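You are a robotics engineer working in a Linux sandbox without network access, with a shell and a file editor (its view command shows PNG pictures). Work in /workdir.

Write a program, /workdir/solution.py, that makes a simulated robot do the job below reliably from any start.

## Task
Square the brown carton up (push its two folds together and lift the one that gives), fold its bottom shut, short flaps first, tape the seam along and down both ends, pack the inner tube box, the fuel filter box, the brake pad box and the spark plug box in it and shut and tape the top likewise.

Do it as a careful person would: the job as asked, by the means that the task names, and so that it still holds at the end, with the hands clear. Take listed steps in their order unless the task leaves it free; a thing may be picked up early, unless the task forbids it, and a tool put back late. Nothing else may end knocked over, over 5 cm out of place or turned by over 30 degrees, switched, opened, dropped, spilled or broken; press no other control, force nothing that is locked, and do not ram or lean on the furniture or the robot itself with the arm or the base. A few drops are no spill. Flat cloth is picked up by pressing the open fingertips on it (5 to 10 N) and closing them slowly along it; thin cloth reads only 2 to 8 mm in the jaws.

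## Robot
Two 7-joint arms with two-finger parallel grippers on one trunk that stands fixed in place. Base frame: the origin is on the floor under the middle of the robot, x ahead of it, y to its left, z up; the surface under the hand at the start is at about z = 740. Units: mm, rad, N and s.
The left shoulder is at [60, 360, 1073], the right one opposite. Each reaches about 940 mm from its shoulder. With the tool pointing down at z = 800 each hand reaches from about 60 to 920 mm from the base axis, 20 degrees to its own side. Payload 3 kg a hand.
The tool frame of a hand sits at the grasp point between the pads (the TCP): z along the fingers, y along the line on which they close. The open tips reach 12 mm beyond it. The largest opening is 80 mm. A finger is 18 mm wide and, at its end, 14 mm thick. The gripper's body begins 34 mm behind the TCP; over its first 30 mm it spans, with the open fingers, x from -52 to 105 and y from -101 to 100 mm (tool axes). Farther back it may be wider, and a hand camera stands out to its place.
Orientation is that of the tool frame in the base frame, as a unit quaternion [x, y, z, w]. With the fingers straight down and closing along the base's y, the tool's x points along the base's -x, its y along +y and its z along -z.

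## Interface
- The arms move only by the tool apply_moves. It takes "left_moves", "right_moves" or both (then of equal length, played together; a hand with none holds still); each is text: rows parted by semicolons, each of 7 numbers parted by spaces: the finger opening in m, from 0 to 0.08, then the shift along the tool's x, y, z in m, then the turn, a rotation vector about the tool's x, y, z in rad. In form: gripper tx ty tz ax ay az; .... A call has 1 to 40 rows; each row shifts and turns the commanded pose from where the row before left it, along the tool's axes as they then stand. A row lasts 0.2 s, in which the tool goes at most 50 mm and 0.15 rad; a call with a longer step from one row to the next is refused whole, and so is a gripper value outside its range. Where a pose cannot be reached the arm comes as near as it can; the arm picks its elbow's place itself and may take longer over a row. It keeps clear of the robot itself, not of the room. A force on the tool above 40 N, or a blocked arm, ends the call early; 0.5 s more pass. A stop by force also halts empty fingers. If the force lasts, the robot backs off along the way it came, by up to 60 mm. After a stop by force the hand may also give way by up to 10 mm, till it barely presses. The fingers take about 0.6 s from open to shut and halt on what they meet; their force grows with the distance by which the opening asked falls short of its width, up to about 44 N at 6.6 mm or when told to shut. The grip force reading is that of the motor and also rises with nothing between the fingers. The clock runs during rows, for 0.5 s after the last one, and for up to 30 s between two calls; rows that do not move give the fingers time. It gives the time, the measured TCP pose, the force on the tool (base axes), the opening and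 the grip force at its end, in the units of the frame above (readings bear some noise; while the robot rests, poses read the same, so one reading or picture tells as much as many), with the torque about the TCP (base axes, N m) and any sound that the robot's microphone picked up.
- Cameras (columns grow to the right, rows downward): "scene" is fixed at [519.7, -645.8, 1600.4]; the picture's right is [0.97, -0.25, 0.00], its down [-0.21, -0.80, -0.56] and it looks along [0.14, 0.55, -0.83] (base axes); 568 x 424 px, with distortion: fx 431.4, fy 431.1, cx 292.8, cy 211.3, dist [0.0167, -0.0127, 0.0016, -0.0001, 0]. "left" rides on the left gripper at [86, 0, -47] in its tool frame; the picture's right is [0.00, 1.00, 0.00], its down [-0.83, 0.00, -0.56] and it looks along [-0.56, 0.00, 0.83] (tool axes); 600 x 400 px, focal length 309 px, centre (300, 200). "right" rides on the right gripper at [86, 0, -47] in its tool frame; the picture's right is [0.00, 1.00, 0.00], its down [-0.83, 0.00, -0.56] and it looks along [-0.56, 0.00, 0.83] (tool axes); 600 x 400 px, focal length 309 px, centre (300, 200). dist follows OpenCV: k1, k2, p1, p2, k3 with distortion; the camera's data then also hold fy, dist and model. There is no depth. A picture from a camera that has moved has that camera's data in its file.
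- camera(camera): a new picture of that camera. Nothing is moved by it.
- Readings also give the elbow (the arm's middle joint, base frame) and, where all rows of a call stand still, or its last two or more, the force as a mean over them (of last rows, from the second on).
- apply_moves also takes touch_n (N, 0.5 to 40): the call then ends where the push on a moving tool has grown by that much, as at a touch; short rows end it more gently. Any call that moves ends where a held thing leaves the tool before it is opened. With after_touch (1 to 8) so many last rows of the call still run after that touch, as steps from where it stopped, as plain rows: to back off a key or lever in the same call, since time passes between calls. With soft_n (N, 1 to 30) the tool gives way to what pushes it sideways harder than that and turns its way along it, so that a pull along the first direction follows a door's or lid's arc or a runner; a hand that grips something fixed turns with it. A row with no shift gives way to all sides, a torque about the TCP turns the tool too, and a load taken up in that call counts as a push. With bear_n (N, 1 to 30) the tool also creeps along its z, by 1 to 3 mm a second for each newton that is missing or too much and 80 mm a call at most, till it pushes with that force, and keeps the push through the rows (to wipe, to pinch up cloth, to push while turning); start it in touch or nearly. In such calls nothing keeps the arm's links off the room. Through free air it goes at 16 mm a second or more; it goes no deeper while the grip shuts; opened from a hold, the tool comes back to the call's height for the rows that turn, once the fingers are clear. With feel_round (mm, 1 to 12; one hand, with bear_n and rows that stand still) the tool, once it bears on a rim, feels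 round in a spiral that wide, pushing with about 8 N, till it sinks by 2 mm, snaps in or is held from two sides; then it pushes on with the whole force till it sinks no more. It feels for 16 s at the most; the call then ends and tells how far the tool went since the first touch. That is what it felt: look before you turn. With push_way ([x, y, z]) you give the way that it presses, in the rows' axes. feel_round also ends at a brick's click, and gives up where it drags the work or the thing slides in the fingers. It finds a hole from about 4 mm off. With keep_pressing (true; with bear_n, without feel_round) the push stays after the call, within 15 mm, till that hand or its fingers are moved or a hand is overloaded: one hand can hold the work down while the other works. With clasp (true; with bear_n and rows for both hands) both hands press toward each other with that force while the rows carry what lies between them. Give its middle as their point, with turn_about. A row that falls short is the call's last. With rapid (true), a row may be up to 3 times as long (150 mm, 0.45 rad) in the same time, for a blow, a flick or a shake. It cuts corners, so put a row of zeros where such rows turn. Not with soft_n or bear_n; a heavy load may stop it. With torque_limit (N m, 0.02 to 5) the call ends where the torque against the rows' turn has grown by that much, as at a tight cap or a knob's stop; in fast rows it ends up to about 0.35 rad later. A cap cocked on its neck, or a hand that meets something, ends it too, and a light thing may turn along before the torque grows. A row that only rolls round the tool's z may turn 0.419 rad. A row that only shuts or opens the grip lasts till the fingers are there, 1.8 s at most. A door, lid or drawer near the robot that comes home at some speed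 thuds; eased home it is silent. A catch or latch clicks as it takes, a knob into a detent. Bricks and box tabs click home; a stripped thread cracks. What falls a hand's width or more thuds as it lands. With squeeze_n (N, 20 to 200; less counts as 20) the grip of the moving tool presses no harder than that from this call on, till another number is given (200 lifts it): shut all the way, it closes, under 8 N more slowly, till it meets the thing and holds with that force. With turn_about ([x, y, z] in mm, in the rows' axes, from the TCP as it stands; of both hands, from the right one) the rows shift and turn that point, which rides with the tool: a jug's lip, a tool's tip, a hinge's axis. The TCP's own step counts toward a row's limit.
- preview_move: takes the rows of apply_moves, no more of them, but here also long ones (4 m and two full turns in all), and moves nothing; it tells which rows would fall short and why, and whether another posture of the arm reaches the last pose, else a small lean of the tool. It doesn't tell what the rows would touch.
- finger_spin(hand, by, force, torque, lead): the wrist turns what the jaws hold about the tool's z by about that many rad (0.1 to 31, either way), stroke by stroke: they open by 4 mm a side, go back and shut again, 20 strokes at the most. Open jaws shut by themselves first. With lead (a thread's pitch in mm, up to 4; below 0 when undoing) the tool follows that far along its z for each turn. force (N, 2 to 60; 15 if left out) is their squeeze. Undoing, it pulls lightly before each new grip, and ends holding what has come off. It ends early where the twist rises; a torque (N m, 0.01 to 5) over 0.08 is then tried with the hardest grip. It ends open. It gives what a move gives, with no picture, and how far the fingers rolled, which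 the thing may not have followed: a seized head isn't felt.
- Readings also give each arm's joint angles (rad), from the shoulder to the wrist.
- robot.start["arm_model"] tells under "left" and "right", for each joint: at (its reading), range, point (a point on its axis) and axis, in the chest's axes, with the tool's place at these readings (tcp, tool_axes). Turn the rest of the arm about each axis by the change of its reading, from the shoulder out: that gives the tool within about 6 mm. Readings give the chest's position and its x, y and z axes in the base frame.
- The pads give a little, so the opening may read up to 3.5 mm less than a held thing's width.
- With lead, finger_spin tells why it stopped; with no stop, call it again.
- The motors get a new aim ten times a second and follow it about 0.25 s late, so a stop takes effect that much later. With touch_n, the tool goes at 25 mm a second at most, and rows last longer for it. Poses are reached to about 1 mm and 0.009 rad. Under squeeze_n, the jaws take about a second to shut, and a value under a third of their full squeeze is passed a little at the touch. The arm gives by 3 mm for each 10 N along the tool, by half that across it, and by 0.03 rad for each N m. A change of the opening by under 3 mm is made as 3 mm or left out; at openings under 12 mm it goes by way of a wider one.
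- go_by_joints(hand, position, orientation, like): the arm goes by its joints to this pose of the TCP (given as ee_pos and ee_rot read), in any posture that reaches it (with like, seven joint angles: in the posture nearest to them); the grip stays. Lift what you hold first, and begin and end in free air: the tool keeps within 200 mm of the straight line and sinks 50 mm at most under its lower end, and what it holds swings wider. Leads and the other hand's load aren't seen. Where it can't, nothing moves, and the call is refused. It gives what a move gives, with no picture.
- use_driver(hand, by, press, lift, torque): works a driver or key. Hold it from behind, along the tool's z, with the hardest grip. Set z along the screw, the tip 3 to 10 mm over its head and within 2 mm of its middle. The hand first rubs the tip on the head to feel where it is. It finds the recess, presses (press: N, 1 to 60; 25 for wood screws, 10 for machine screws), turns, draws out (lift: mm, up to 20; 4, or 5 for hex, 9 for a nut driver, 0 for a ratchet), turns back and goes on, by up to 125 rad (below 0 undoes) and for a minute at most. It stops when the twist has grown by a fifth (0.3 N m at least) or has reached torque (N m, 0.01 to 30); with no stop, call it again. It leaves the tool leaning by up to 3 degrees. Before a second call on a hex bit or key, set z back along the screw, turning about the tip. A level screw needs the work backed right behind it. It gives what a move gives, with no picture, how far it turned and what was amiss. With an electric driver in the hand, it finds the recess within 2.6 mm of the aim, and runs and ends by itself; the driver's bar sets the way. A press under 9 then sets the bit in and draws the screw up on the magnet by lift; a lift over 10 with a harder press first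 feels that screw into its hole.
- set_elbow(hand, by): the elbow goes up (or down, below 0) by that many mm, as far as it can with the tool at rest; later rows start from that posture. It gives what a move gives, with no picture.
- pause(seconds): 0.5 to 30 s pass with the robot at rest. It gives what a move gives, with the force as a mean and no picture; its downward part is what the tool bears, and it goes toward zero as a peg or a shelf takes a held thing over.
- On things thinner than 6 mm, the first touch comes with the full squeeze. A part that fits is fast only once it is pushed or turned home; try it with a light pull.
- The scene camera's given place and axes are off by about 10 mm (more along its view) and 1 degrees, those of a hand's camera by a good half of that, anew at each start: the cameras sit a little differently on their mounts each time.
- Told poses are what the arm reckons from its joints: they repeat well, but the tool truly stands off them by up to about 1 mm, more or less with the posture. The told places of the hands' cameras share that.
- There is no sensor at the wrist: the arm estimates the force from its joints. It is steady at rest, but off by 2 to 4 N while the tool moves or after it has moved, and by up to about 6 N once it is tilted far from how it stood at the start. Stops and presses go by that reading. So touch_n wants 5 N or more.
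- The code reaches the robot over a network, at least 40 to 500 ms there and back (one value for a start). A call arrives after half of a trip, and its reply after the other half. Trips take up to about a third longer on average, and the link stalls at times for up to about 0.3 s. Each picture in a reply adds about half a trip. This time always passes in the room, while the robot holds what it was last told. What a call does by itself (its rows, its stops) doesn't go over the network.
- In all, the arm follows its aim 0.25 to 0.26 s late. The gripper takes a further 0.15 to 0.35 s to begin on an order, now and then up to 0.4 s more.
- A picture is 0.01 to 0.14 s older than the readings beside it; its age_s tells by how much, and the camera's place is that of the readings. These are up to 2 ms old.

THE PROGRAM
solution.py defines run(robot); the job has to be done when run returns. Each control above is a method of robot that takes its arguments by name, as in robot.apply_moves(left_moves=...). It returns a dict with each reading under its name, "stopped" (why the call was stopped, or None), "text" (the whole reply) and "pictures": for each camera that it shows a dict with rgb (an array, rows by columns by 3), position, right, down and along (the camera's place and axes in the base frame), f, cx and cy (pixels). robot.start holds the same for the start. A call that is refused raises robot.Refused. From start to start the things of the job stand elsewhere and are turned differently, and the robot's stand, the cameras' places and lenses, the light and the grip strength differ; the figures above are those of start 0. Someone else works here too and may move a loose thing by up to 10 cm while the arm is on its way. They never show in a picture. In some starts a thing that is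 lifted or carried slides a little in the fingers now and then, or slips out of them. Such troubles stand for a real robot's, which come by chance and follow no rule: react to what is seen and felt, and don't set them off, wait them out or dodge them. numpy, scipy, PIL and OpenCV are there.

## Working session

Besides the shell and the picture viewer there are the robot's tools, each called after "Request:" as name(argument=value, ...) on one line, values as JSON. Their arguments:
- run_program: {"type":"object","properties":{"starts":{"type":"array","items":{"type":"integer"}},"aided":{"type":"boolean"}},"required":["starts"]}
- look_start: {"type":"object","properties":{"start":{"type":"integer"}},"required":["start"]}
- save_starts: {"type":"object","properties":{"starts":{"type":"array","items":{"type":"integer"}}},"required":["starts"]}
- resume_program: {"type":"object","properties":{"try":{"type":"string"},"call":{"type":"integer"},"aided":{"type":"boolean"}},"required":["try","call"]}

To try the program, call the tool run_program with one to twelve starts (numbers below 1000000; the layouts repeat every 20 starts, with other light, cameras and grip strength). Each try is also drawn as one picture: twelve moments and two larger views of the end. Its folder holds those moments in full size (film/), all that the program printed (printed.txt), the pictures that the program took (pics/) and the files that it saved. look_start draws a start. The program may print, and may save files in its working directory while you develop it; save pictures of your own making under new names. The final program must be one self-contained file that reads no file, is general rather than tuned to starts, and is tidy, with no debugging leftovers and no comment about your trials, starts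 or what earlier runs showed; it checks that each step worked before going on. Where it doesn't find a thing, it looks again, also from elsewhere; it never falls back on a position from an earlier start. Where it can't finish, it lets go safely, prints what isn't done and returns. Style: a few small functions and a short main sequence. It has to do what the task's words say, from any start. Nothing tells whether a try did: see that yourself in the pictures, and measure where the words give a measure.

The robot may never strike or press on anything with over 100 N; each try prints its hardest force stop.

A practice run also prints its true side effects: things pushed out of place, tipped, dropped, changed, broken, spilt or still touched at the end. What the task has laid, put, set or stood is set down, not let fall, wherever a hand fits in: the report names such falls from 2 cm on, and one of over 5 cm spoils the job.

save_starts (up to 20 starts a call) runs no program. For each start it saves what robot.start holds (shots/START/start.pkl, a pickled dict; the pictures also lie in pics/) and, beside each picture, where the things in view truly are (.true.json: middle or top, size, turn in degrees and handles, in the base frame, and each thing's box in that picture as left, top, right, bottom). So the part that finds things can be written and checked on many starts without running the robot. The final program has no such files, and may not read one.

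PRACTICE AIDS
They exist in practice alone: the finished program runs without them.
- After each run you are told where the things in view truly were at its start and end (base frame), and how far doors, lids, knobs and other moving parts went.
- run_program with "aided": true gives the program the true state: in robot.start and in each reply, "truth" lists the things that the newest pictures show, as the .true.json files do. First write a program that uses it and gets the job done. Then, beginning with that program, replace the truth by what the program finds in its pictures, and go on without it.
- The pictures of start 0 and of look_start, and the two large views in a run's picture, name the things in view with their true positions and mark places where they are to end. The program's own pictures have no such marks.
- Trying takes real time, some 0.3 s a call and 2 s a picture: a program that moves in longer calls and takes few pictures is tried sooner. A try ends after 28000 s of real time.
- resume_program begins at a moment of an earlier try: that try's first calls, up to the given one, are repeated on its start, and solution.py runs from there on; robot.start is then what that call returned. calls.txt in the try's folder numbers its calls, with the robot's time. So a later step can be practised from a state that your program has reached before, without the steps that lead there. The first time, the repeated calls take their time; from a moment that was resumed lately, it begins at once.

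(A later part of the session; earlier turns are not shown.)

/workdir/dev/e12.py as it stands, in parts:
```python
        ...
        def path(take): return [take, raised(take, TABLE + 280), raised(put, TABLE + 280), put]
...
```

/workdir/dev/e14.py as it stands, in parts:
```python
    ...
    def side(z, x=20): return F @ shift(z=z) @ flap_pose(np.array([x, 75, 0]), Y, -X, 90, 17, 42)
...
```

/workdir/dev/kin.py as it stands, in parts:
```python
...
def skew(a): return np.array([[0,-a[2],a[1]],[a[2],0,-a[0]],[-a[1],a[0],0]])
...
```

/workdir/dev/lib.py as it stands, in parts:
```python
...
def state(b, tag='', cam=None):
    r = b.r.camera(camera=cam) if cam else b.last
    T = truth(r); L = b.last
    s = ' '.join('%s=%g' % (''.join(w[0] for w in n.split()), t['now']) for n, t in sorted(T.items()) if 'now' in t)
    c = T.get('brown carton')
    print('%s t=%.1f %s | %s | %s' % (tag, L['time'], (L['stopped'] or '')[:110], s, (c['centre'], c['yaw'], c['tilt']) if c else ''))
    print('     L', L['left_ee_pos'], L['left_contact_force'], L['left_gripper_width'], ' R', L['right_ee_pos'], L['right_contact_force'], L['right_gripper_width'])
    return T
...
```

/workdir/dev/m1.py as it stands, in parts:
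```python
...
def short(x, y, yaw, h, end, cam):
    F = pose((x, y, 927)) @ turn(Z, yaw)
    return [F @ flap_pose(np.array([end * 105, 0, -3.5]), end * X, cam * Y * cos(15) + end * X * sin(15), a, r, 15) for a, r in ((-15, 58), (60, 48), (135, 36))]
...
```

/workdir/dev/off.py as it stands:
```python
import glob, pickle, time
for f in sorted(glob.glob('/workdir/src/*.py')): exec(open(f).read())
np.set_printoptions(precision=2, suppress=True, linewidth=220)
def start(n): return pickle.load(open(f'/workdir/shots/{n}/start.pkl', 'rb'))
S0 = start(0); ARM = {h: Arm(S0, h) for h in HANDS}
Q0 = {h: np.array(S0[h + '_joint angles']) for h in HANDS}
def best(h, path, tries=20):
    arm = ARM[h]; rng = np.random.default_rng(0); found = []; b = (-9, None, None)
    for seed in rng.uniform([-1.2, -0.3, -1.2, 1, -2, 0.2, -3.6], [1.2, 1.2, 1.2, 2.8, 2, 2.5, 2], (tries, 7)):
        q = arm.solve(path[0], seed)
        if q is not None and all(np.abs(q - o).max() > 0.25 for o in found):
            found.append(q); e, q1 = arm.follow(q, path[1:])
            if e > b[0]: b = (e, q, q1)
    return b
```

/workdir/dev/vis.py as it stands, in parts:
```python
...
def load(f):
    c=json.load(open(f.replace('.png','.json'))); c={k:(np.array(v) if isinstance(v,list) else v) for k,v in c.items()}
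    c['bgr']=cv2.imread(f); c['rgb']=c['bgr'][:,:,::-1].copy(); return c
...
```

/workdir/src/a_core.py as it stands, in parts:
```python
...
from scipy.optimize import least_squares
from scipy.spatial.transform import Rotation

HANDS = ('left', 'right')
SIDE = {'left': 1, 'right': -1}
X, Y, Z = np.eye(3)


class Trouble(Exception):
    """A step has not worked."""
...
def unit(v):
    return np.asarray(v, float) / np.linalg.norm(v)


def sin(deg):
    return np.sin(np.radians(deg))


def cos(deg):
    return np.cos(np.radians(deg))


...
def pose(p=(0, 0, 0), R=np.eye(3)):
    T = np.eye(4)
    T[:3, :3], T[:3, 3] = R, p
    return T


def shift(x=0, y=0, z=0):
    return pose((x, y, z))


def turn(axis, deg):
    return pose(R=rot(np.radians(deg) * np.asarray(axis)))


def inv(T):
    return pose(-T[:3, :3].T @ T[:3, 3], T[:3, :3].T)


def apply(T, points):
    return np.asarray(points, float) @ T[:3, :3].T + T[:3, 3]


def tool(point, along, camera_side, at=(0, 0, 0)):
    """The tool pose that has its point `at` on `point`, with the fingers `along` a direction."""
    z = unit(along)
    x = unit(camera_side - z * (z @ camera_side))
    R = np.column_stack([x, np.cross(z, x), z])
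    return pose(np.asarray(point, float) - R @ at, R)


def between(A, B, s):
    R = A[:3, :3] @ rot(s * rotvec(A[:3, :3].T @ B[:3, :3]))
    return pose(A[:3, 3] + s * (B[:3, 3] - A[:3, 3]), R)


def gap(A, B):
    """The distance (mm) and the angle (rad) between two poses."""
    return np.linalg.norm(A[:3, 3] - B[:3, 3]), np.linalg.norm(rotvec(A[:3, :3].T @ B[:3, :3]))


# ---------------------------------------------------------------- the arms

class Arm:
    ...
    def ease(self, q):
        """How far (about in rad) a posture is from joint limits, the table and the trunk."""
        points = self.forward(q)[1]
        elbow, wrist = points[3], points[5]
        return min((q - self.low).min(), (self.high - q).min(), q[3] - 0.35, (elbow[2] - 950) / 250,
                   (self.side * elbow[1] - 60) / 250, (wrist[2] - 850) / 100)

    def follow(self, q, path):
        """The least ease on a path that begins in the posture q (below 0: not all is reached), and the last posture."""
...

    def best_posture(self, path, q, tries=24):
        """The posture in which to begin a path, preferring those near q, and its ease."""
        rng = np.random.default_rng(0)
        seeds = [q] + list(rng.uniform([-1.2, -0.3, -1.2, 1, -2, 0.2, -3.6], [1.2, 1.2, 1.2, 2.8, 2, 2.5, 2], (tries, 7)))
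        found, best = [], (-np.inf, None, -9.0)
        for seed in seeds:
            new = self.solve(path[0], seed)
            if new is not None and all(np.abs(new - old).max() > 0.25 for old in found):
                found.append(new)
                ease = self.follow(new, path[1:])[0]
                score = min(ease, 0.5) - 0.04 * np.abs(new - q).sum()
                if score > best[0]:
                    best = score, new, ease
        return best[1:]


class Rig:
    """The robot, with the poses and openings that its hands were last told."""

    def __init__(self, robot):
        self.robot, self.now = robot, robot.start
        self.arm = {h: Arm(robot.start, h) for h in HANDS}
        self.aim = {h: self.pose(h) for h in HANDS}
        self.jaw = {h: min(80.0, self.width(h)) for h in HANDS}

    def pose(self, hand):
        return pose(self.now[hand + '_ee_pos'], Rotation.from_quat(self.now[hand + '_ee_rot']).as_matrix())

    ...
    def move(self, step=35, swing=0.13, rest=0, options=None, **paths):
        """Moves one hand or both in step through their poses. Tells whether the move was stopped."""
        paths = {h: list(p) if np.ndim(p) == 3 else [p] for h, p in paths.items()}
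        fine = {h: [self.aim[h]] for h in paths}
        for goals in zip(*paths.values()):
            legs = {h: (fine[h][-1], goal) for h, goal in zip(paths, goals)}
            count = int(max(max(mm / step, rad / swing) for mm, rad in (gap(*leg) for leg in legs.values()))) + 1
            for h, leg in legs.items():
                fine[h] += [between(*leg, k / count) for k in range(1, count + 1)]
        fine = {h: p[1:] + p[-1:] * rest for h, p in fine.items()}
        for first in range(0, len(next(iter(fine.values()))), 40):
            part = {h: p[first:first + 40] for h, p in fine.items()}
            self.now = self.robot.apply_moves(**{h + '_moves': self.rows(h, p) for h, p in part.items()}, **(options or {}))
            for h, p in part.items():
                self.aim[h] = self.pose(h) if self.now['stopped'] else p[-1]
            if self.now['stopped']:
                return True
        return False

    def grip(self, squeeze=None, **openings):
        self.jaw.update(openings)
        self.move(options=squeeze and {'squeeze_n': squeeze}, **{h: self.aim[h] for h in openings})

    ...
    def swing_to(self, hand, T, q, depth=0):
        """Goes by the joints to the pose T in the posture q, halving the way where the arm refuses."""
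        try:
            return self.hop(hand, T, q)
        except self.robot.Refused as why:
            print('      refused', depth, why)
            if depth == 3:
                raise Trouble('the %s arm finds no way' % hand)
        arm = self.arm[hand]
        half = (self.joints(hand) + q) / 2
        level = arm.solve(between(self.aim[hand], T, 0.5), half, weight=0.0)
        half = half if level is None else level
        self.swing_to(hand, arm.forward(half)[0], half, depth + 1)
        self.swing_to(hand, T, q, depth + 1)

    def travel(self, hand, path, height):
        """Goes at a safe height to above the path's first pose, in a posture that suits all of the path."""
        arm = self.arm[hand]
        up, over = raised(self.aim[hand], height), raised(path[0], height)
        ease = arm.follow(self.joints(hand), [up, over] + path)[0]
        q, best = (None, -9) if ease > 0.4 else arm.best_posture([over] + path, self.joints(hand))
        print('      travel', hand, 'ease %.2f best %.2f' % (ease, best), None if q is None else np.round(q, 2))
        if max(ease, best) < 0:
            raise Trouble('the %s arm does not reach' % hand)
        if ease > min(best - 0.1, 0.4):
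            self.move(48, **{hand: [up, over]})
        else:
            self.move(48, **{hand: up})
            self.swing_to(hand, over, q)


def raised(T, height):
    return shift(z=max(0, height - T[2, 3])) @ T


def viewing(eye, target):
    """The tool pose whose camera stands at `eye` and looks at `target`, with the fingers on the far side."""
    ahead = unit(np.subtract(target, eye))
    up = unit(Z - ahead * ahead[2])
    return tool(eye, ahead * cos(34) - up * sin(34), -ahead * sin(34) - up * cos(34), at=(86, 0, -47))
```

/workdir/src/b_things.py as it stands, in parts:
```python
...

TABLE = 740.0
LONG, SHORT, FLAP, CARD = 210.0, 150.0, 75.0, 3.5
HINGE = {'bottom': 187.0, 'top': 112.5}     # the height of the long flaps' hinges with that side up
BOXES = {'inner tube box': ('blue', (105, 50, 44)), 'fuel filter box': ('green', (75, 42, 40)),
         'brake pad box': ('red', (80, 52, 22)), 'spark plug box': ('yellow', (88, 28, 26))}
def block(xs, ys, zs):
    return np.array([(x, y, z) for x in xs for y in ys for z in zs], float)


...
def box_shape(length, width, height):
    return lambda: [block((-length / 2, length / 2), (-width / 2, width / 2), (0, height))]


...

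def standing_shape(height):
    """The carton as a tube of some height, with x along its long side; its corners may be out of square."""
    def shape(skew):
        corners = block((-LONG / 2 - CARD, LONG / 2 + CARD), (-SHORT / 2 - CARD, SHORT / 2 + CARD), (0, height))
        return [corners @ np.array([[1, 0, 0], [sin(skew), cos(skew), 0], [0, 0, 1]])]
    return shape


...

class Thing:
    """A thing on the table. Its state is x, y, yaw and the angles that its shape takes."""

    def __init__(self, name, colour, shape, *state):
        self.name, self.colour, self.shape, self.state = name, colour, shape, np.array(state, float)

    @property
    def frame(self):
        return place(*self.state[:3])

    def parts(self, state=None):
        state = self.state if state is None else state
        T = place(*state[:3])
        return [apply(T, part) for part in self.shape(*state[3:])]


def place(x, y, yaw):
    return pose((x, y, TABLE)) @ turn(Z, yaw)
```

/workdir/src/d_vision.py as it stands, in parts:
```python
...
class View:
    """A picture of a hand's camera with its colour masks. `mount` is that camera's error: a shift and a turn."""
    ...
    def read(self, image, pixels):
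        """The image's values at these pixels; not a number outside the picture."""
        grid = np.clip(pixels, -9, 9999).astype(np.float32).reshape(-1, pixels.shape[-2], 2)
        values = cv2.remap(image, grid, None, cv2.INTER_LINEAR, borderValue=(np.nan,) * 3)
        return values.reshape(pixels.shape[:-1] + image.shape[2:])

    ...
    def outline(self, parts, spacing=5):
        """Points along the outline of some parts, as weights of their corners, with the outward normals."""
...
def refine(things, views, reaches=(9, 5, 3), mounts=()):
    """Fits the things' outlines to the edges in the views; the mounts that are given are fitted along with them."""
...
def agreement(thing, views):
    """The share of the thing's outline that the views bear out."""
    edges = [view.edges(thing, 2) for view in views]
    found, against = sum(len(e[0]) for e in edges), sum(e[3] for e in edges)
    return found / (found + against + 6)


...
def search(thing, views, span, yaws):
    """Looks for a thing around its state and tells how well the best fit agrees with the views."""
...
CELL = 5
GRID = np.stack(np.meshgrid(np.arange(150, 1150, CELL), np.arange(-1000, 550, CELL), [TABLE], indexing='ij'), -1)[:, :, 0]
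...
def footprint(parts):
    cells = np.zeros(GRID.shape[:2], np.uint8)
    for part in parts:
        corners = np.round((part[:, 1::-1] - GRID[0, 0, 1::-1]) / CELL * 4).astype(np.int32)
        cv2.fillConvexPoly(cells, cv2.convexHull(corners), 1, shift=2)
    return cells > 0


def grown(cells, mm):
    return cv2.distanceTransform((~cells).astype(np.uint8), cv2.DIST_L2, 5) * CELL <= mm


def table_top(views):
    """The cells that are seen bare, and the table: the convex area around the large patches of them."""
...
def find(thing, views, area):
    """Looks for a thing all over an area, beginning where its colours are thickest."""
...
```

```bash
cd /workdir && python3 - <<'E'
s=open('src/a_core.py').read()
s=s.replace("from scipy.spatial.transform import Rotation","from scipy.spatial import cKDTree\nfrom scipy.spatial.transform import Rotation")
s=s.replace("X, Y, Z = np.eye(3)\n","X, Y, Z = np.eye(3)\nTABLE = 740.0\n")
a=s.index("def gap(A, B)"); b=s.index("# ---------------------------------------------------------------- the arms")
s=s[:b].rstrip()+'''


def raised(T, height):
    return shift(z=max(0, TABLE + height - T[2, 3])) @ T


def together(steps):
    """Both hands' paths from a list of their poses."""
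    return {h: [step[h] for step in steps] for h in HANDS}


'''+s[b:]
s=s.replace("q[3] - 0.35,","q[3] - 0.6,")
s=s.replace("def best_posture(self, path, q, tries=24):","def best_posture(self, path, q, tries=40):")
s=s.replace('''        return best[1:]
''','''        return best[1:]

    def above(self, T, height):
        """The pose over T at some height, drawn towards the shoulder as far as the arm's reach asks."""
        T = raised(T, height)
        while True:
            wrist = apply(inv(T), self.points[1]) + 210 * Z
            if np.hypot(np.hypot(*wrist[:2]) - 88, wrist[2]) < 690:
                return T
            T = pose(10 * unit((self.points[1] - T[:3, 3]) * (1, 1, 0))) @ T
''')
s=s.replace("self.aim[h] = self.pose(h) if self.now['stopped'] else p[-1]\n            if self.now['stopped']:\n                return True",
"self.aim[h] = self.pose(h) if cut else p[-1]\n            if cut:\n                return True")
s=s.replace("            for h, p in part.items():\n                self.aim[h] = self.pose(h) if cut","            cut = self.now['stopped'] or 'out of reach' in self.now['text']\n            for h, p in part.items():\n                self.aim[h] = self.pose(h) if cut")
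s=s.replace("Tells whether the move was stopped.","Tells whether the move was cut short.")
s=s.replace("""        except self.robot.Refused as why:
            print('      refused', depth, why)
""","""        except self.robot.Refused:
""")
a=s.index("    def travel(self")
s=s[:a]+'''    def travel(self, hand, path, height):
        """Goes by way of a safe height to the path's first pose, in a posture that suits all of the path."""
        arm = self.arm[hand]
        self.aim[hand] = self.pose(hand)
        up, over = arm.above(self.aim[hand], height), arm.above(path[0], height)
        ease = arm.follow(self.joints(hand), [up, over] + path)[0]
        q, best = (None, -9) if ease > 0.3 else arm.best_posture([over] + path, self.joints(hand))
        if max(ease, best) < 0:
            raise Trouble('the %s arm does not reach' % hand)
        if ease > min(best - 0.1, 0.3):
            self.go(48, **{hand: [up, over, path[0]]})
        else:
            self.move(48, **{hand: up})
            self.swing_to(hand, over, q)
            self.go(48, **{hand: path[0]})

    def bring(self, paths, height, jaw):
        """Both hands travel to the start of their paths."""
        self.jaw.update(left=jaw, right=jaw)
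        for hand in HANDS:
            self.travel(hand, paths[hand], height)
'''
s=s.replace('''    def grip(self''','''    def go(self, *args, **paths):
        """A move that nothing should cut short."""
        if self.move(*args, **paths):
            raise Trouble(self.now['stopped'] or 'a pose is out of reach')

    def grip(self''')
open('src/a_core.py','w').write(s)

s=open('src/b_things.py').read()
s=s.replace("TABLE = 740.0\n","")
a=s.index("def standing_shape"); b=s.index("class Thing")
s=s[:a]+'''def standing_shape(side):
    """The carton with its bottom or its top up and x along its long side. Its corners are out of square by the
    skew; the upper flaps (both short ones, the left and the right one) are folded inward by their angles."""
    def shape(skew, short, left, right):
        top = HINGE[side]
        parts = [block((-LONG / 2 - CARD, LONG / 2 + CARD), (-SHORT / 2 - CARD, SHORT / 2 + CARD), (0, top))]
        for s, angle in ((1, left), (-1, right)):
            parts.append(apply(shift(s * LONG / 2, 0, top - CARD) @ turn(Y, -s * short), block((0, s * CARD), (-71, 71), (0, FLAP))))
            parts.append(apply(shift(0, s * SHORT / 2, top) @ turn(X, s * angle), block((-103, 103), (0, s * CARD), (0, FLAP))))
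        return [part @ np.array([[1, 0, 0], [sin(skew), cos(skew), 0], [0, 0, 1]]) for part in parts]
    return shape


def lying_shape(far):
    """The carton on a short wall, leaning to the left by the skew. It reaches `far` beyond its walls' middle."""
    def shape(skew):
        corners = block((-130, far), (-SHORT / 2 - CARD, SHORT / 2 + CARD), (0, LONG + 2 * CARD))
        return [corners @ np.array([[1, 0, 0], [0, 1, 0], [0, sin(skew), cos(skew)]])]
    return shape


def solid(xs, ys, zs, spacing=12):
    """Points all through a block."""
    return block(*(np.linspace(a, b, int(abs(b - a) / spacing) + 2) for a, b in (xs, ys, zs)))


def hand_points(jaw):
    """Points all through a hand, in its tool frame: body, camera, bracket, wrist and fingers."""
    parts = [((-20, 20), (-102, 102), (-105, -34)), ((20, 106), (-12, 12), (-82, -50)), ((-52, -20), (-17, 17), (-82, -46)),
             ((-45, 45), (-45, 45), (-260, -105), 20)]
    for s in (1, -1):
        parts += [((-9, 9), (s * jaw / 2, s * (jaw / 2 + 14)), (-10, 12), 7), ((-10, 10), (s * jaw / 2, s * (jaw / 2 + 25)), (-34, -12), 7)]
    return np.vstack([solid(*part) for part in parts])


'''+s[b:]
s=s.replace('''    def parts(self, state''','''    def become(self, shape, frame, *angles):
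        self.shape, self.state = shape, np.r_[frame[:2, 3], np.degrees(np.arctan2(frame[1, 0], frame[0, 0])), angles]

    def parts(self, state''')
open('src/b_things.py','w').write(s)
E
cat > src/c_poses.py <<'E'


# ---------------------------------------------------------------- hand poses on the carton
# `rim` is the standing carton's frame at the height of its long flaps' hinges.

# A quarter turn away from the robot: the middle's height before and after, the spot to hold, the hands' lean and slope.
FLIPS = {'stand': (108.5, 130.5, (0, 45), -58, 14), 'tip': (130.5, 108.5, (-30, 20), -58, 0), 'right': (108.5, 59, (-38, 55), -75, 14)}

# A finger's way round a flap: the flap's angle, the distance from the hinge and the finger's outward lean.
SHORT_ARC = ((-15, 58, 15), (0, 58, 15), (20, 56, 15), (40, 52, 15), (60, 48, 15), (90, 42, 15), (120, 42, 12), (90, 42, 15), (55, 48, 15))
LONG_ARC = ((-15, 58, 20), (0, 58, 20), (20, 56, 20), (40, 52, 25), (60, 48, 30), (75, 46, 30), (88, 46, 30))
SPREAD_ARC = ((-70, 90, 30), (-74, 64, 30), (-56, 58, 30), (-35, 58, 25))


def lifted(poses, mm):
    return {h: shift(z=mm) @ T for h, T in poses.items()}


def station(spot, hand):
    """A pose beside the work spot in which the hand's camera sees a long and a short wall."""
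    out = SIDE[hand] * (X * cos(70) + Y * sin(70))
    return tool(spot[:3, 3] + 250 * out + 290 * Z, -Z * cos(14) - out * sin(14), out)


def drag_poses(edge, z):
    """Both hands with their fingertips on top of the flat carton."""
    return {'left': edge @ tool((0, 165, z), -Z * cos(15) - Y * sin(15), Y, at=(-9, 0, 12)),
            'right': edge @ tool((0, -80, z), -Z, -Y, at=(0, 0, 12))}


def fold_poses(edge, left, right, leans=(0, 0), press=0.0):
    """Both hands with the sides of their fingers on the two folds. `edge` is the frame of the crease that rests
    on the table; the long wall rises from it to the left by the angle `left`, the short one by `right`."""
    skin = CARD * sin((left + right) / 2) - press
    folds = (0, LONG * cos(left) + skin, 5 + LONG * sin(left)), (0, -SHORT * cos(right) - skin, 6 + SHORT * sin(right))
    return {h: edge @ tool(fold, (0, -SIDE[h] * sin(lean), -cos(lean)), SIDE[h] * Y, at=(-9, 0, 8))
            for h, fold, lean in zip(HANDS, folds, leans)}


def opening_stages(edge, spot):
    """The carton opens past square, so that its creases set, on its way to the spot, and lies down there on a
    short wall. Each stage holds the arguments of fold_poses."""
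    last = spot @ shift(y=SHORT / 2 + 1)
    stages = [(between(edge, last, (1 - cos(a)) / (1 - cos(66.5))), a, a, [np.clip(0.8 * a - 12, 0, 32)] * 2, max(0, 180 * cos(a) - 165))
              for a in (6, 10, 15, 22, 30, 37, 45, 52, 60, 64, 66.5)]
    return stages + [(last, left, right, (32, lean), 0) for left, right, lean in ((60, 55, 32), (62, 36, 28), (65, 24, 20), (68, 16, 20))]


def flip_poses(flip, here, there, angle, lift, squeeze):
    """Both hands with their fingertips on the long walls, `angle` degrees into a quarter turn from here to there."""
    before, after, (x, z), lean, slope = FLIPS[flip]
    middle = between(here, there, angle / 90) @ shift(z=before * cos(angle) + after * sin(angle) + lift) @ turn(Y, angle)
    top = X * sin(lean) + Z * cos(lean)
    return {h: middle @ tool((x, s * (SHORT / 2 + CARD - squeeze), z), -s * Y * cos(slope) - top * sin(slope), top, at=(9, 0, 12))
            for h, s in SIDE.items()}


def flip_way(flip, here, there):
    return [flip_poses(flip, here, there, angle, 12, 4) for angle in range(0, 91, 10)] + [flip_poses(flip, here, there, 90, 1, 4)]


def flap_pose(hinge, out, camera_side, angle, radius, lean, finger=0.0):
    """A fingertip (at the tool's y = `finger`) on the outside of a flap that is folded by `angle`."""
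    along, face = Z * cos(angle) - out * sin(angle), out * cos(angle) + Z * sin(angle)
    T = tool(hinge + radius * along, -Z * cos(lean) - out * sin(lean), camera_side, at=(0, finger, 5))
    return pose(face * (CARD + np.abs(face @ T[:3, :3]) @ (9, 7, 7))) @ T


def short_flap_poses(rim, *arc):
    """The left hand's inner finger on the near short flap and the right one's on the far one."""
    return {h: rim @ flap_pose(-s * X * LONG / 2 - Z * CARD, -s * X, s * (Y * cos(15) - X * sin(15)), *arc, finger=47)
            for h, s in SIDE.items()}


def long_flap_pose(rim, hand, *arc):
    s = SIDE[hand]
    return rim @ flap_pose(np.array([12 - 23 * s, s * SHORT / 2, 0]), s * Y, s * Y, *arc)


def short_hold(rim, z):
    """The left hand with a finger on each short flap, clear of the right long flap's way."""
    return rim @ tool((0, 45, z), -Z, Y, at=(0, 0, 12))


def end_hold(rim, z):
    """The left hand with a finger on each long flap, at their near end."""
    return rim @ shift(-75, 0, CARD + z) @ turn(Z, -15) @ turn(Y, -25) @ tool((0, 0, 0), -Z, -X, at=(9, 0, 12))


def side_hold(rim, z):
    """The left hand with a finger on the left long flap, clear of the tape's way."""
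    return rim @ shift(z=z) @ flap_pose(np.array([20, SHORT / 2, 0]), Y, -X, 90, 17, 42, finger=-47)


def spread_poses(rim, angle):
    """Both hands on the insides of the long flaps, which are bent outward by `angle`."""
    lean = 15 if angle < 30 else 5
    return {h: rim @ tool((0, s * (SHORT / 2 + 58 * sin(angle)), 58 * cos(angle)), -Z * cos(lean) - s * Y * sin(lean), s * Y, at=(9, 0, 12))
            for h, s in SIDE.items()}


# The gun is held tilted, so that its handle's end rests against the hand's camera and its weight cannot turn it.
GUN_GRIP = shift(-42, -17, 27) @ turn(Y, -17) @ tool((0, 0, 0), -Z, -X)
ROLLER = np.array([141.5, -48, 29])


def roller_pose(rim, x, z, lean):
    """The right hand with the gun's roller at (x, z) across the seam and the handle leaning towards the robot."""
    return rim @ shift(x, 0, z) @ turn(Y, -lean) @ pose(R=np.column_stack([-Z, X, -Y])) @ pose(-ROLLER) @ GUN_GRIP
E
cat > src/e_table.py <<'E'


# ---------------------------------------------------------------- what is where

SURVEY = [{h: tool((570, y, TABLE + 380), (-sin(15), 0, -cos(15)), -X) for h, y in zip(HANDS, (-40, -420))},
          {h: tool((600, y, TABLE + 330), (0, SIDE[h] * sin(18), -cos(18)), SIDE[h] * Y) for h, y in zip(HANDS, (70, -530))},
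          {h: tool((560, y, TABLE + 190), -Z, SIDE[h] * Y - 0.5 * X) for h, y in zip(HANDS, (-60, -440))}]


def stacked(cells, height, spacing):
    return (GRID[cells] + np.arange(height, 0, -spacing)[:, None, None] * Z).reshape(-1, 3)


class Table:
    """The table and the things on it, as the hands' cameras show them."""

    def __init__(self, rig):
        self.rig, self.mounts = rig, {h: np.zeros(6) for h in HANDS}
        self.carton, self.gun = Thing('carton', 'brown', flat_shape, 0, 0, 0), Thing('tape gun', 'orange', gun_shape, 0, 0, 0)
        self.boxes = [Thing(name, colour, box_shape(*size), 0, 0, 0) for name, (colour, size) in BOXES.items()]
        self.loose = [self.gun] + self.boxes
        self.area = self.other = self.spot = None

    def look(self, *hands):
        return [View(self.rig.robot.camera(camera=h)['pictures'][h], self.mounts[h]) for h in hands]

    def survey(self):
        """Finds all things, the table's outline and whatever else stands on it, and calibrates the cameras."""
        things, views = [self.carton] + self.loose, []
        for offset in ((0, 0, 0), (-90, 40, 20), (60, -40, 40)):
            for poses in SURVEY:
                self.rig.move(48, **{h: shift(*offset) @ T for h, T in poses.items()})
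                views = views[-5:] + self.look('left')
                views = views[-5:] + self.look('right')
            bare, self.area = table_top(views)
            rest = self.area & (GRID[..., 1] > -800)
            for thing in things:
                find(thing, views, rest)
                rest &= ~grown(footprint(thing.parts()), 10)
            refine(things, views, (12, 8, 5, 3), list(self.mounts.values()))
            missing = [thing.name for thing in things if agreement(thing, views) < 0.65]
            if not missing:
                break
        else:
            raise Trouble('cannot find the ' + ', the '.join(missing))
        known = grown(footprint(self.carton.parts()), 12) | grown(footprint(sum((t.parts() for t in self.loose), [])), 30)
        other = cv2.morphologyEx((self.area & ~bare & ~known).astype(np.uint8), cv2.MORPH_OPEN, np.ones((7, 7))) > 0
        self.other = stacked(other & grown(~other, 10), 270, 10)

    def room(self, *ignored):
        """A function that tells how far some points stay from the things on the table, up to 25 mm."""
        parts = [part for thing in self.loose if thing not in ignored for part in thing.parts()]
        tree = cKDTree(np.vstack([self.other] + [stacked(footprint([part]), part[:, 2].max() - TABLE, 6) for part in parts]))
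        return lambda points: min(25.0, tree.query(points, distance_upper_bound=25)[0].min())

    def overhang(self, points):
        """How far some points lie beyond the table's outline."""
        cells = np.clip(np.round((points[:, :2] - GRID[0, 0, :2]) / CELL).astype(int), 0, np.array(self.area.shape) - 1)
        return CELL * cv2.distanceTransform((~self.area).astype(np.uint8), cv2.DIST_L2, 3)[tuple(cells.T)].max()

    def track(self, thing, views):
        """Brings a thing's state up to date. Tells whether the views show the thing."""
        before = thing.state.copy()
        refine([thing], views, (14, 8, 4, 3))
        if agreement(thing, views) < 0.7:
            thing.state = before.copy()
            if search(thing, views, 120, range(-36, 37, 9)) < 0.6:
                thing.state = before
                return False
        return True

    def check(self, thing, *hands):
        """Looks at a thing from where the hands are and, failing that, from elsewhere. Tells whether it was
        found where it was thought to be, with the hands unmoved."""
        before = thing.frame
        if self.track(thing, self.look(*hands)):
            mm, rad = gap(before, thing.frame)
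            return mm < 12 and rad < 0.12
        views = []
        for poses in SURVEY[:2]:
            for hand in hands:
                self.rig.travel(hand, [poses[hand]], 330)
            views += self.look(*hands)
        if not self.track(thing, views) and (thing is self.carton or find(thing, views, self.area) < 0.6):
            raise Trouble('cannot find the ' + thing.name)
        return False

    def inspect(self, *hands):
        """The hands go to their stations and look at the carton. Tells whether it has the shape that it should have."""
        for hand in hands:
            self.rig.travel(hand, [station(self.spot, hand)], 290)
        return self.track(self.carton, self.look(*hands))


# ---------------------------------------------------------------- planning

def swept(steps, jaw):
    """The points that the hands pass through in some steps."""
    hand = hand_points(jaw)
    return np.vstack([apply(T, hand) for poses in steps for T in poses.values()])


def thinned(points, spacing=8):
    return points[np.unique(np.round(points / spacing), axis=0, return_index=True)[1]]


def level(frame):
    """The frame turned to face the robot squarely."""
    return pose(frame[:3, 3])


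def work_points():
    """The space that the carton, the hands and the gun take up around the work spot, in its frame."""
    spot, lying = np.eye(4), turn(Z, -WORK_YAW)
    steps = [flip_poses(flip, *ends, angle, 0, squeeze) for flip, ends in (('stand', (lying, spot)), ('tip', (spot, lying)), ('right', (lying, spot)))
             for angle, squeeze in ((0, -30), (0, 4), (45, 4), (90, 4), (90, -25))]
    steps.append({'left': shift(y=70) @ flip_poses('stand', lying, spot, 0, 0, -30)['left']})
    carton = [solid((-109, 109), (-79, 79), (0, 260)), apply(lying, solid((-135, 135), (-79, 79), (0, 260))), solid((109, 232), (-30, 30), (100, 260))]
    points = thinned(np.vstack([swept(steps, 44)] + carton))
    return points[(points[:, 2] < 85) | (points[:, 0] > 120)]


WORK_YAW = 20


def plan_spot(table):
    """The work spot: both arms reach it for all steps, and it has the most room."""
    room, points, options = table.room(), work_points(), []
    for x in range(480, 621, 10):
        for reach in range(715, 776, 10):
            spot = place(x, 360 - np.sqrt(reach ** 2 - (x - 60) ** 2), WORK_YAW)
            strain = abs(reach - 745) / 10 + abs(x - 545) / 30 + table.overhang(apply(level(spot), [(-105, 0, 0)])) / 2
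            options.append((min(room(apply(spot, points)), 12) - strain, len(options), spot))
    return max(options)[2]


def opening_room(room, edge, spot):
    """The room that the hands and the carton have while it is opened from this place."""
    stages = opening_stages(edge, spot)[::2]
    hands = swept([fold_poses(edge, 0, 0, press=-7)] + [fold_poses(*stage) for stage in stages], 40)
    walls = [apply(T @ turn(X, angle), solid((-131, 131), (0, length), (0, 0)))
             for T, left, right, _, _ in [(edge, 0, 0, 0, 0)] + stages for angle, length in ((left, LONG), (-right, -SHORT))]
    points = np.vstack([hands] + walls)
    return room(points[points[:, 2] < TABLE + 85])


def plan_edge(table):
    """The place for the flat carton that leaves room to open it and takes the least dragging."""
    room, edge, options = table.room(), table.carton.frame, []
    card = solid((-131, 131), (-SHORT, LONG), (8, 8))
    least = min(room(apply(edge, card)), 8) - 2
    yaw = table.carton.state[2]
    moves = [(x, y, a) for x in range(-120, 61, 15) for y in range(-90, 91, 15) for a in (0, -yaw / 2, -yaw, -10, 10)]
    for x, y, a in sorted(moves, key=lambda m: np.linalg.norm(np.multiply(m, (1, 1, 3)))):
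        there = shift(x, y) @ edge @ turn(Z, a)
        stretch = np.linalg.norm(apply(there, (0, LONG, 0))[:2] - (60, 360))
        if stretch < 765 and table.overhang(apply(there, [(-70, -SHORT, 0), (-70, LONG, 0)])) < 25 \
                and min(room(apply(between(edge, there, s), card)) for s in (0.3, 0.6, 1)) > least:
            options.append((opening_room(room, there, level(table.spot)), -len(options), there))
            if options[-1][0] > 7:
                break
    if not options:
        raise Trouble('there is no room for the carton')
    return max(options)[::2]
E
cat > dev/t4.py <<'E'
__name__ = 'x'; exec(open('/workdir/dev/t1.py').read())
import os
class FakeRig:
    def __init__(s, pics): s.pics = list(pics); s.robot = s; s.arm = ARM
    def move(s, *a, **k): pass
    def camera(s, camera): return {'pictures': {camera: s.pics.pop(0)}}
    def joints(s, h): return Q0[h]
def tables():
    out = {}
    for f in sorted(glob.glob('/workdir/runs/0[56][50]_*/survey.pkl')):
        n = int(f.split('start')[1][:2]) - 20; c = '/workdir/dev/table%d.pkl' % n
        t = Table(FakeRig(pickle.load(open(f, 'rb'))['pics']))
        if os.path.exists(c):
            st, t.area, t.other = pickle.load(open(c, 'rb'))
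            for th, s in zip([t.carton] + t.loose, st): th.state = s
        else:
            t.survey(); pickle.dump(([th.state for th in [t.carton] + t.loose], t.area, t.other), open(c, 'wb'))
        out[n] = t
    return out
def sketch(t, extra=(), scale=1.4):
    im = np.zeros((*GRID.shape[:2], 3), np.uint8); im[t.area] = (70, 60, 20)
    def pts(P, col):
        c = np.clip(np.round((P[:, :2] - GRID[0, 0, :2]) / CELL).astype(int), 0, np.array(t.area.shape) - 1); im[tuple(c.T)] = col
    pts(t.other, (255, 255, 255)); im[footprint(t.carton.parts())] = (60, 100, 140)
    for P, col in extra: pts(P, col)
    for th, col in zip(t.loose, ((0, 128, 255), (255, 80, 0), (0, 200, 0), (0, 0, 255), (0, 255, 255))): im[footprint(th.parts())] = col
    return cv2.resize(im[::-1, ::-1][20:190, 30:270], None, fx=scale, fy=scale, interpolation=cv2.INTER_NEAREST)
E
cat > dev/t5.py <<'E'
exec(open('/workdir/dev/t4.py').read())
ims = []
for n, t in tables().items():
    t0 = time.time(); t.spot = plan_spot(t); t1 = time.time(); P = apply(t.spot, work_points())
    try: r, e = plan_edge(t)
    except Trouble as why: r, e = -1, t.carton.frame
    d = inv(t.carton.frame) @ e
    print(n, t.spot[:2, 3].round(), 'room %.0f' % t.room()(P), 'near', GRID[t.area][:, 0].min(), '| open room %.0f' % r, (e[:2, 3] - t.carton.frame[:2, 3]).round(), '%.0f' % np.degrees(np.arctan2(d[1, 0], d[0, 0])), '%.1f %.1f' % (t1 - t0, time.time() - t1))
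    ims.append(sketch(t, [(P[P[:, 2] < TABLE + 62], (160, 160, 160)), (apply(e, solid((-131, 131), (-150, 210), (0, 0), 25)), (255, 0, 255))]))
cv2.imwrite('/workdir/v/a.png', np.vstack([np.hstack(ims[i:i + 5]) for i in range(0, 20, 5)]))
E
python3 dev/t5.py
```

```text
0 [ 550. -201.] room 22 near 420.0 | open room 11 [  0. -15.] 10 0.8 0.8
1 [ 550. -201.] room 25 near 420.0 | open room 8 [0. 0.] -0 0.4 0.1
2 [ 510. -221.] room 6 near 330.0 | open room 20 [0. 0.] 0 0.6 0.1
3 [ 520. -251.] room 15 near 415.0 | open room 10 [-15.  30.] 0 0.7 0.5
4 [ 550. -201.] room 25 near 425.0 | open room 21 [0. 0.] 0 0.6 0.1
5 [ 540. -170.] room 12 near 320.0 | open room 7 [ 15. -15.] -0 0.8 0.3
6 [ 590. -164.] room 25 near 480.0 | open room 11 [0. 0.] 0 0.5 0.1
7 [ 570. -183.] room 12 near 375.0 | open room 11 [0. 0.] 0 0.6 0.1
8 [ 550. -201.] room 25 near 425.0 | open room 8 [-15.  15.] 0 0.5 0.2
9 [ 550. -201.] room 10 near 425.0 | open room 8 [-15.   0.] 10 0.6 0.2
10 [ 540. -210.] room 17 near 415.0 | open room 11 [0. 0.] 0 0.4 0.1
11 [ 490. -248.] room 13 near 375.0 | open room 13 [-105.    0.] -0 0.6 2.3
12 [ 550. -201.] room 25 near 435.0 | open room 11 [0. 0.] 0 0.4 0.1
13 [ 600. -153.] room 16 near 365.0 | open room 7 [ 0. 30.] 7 0.7 0.8
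14 [ 580. -187.] room 13 near 475.0 | open room 9 [  0. -15.] 0 0.5 0.1
15 [ 490. -224.] room 9 near 280.0 | open room 11 [15.  0.] 0 0.7 0.2
16 [ 530. -231.] room 12 near 420.0 | open room 4 [0. 0.] -2 0.4 13.0
17 [ 550. -201.] room 25 near 430.0 | open room 19 [-15.   0.] -0 0.5 0.1
18 [ 500. -241.] room 13 near 380.0 | open room 9 [-45.  15.] -0 0.6 0.9
19 [ 550. -201.] room 16 near 335.0 | open room 25 [0. 0.] -0 0.7 0.1
```

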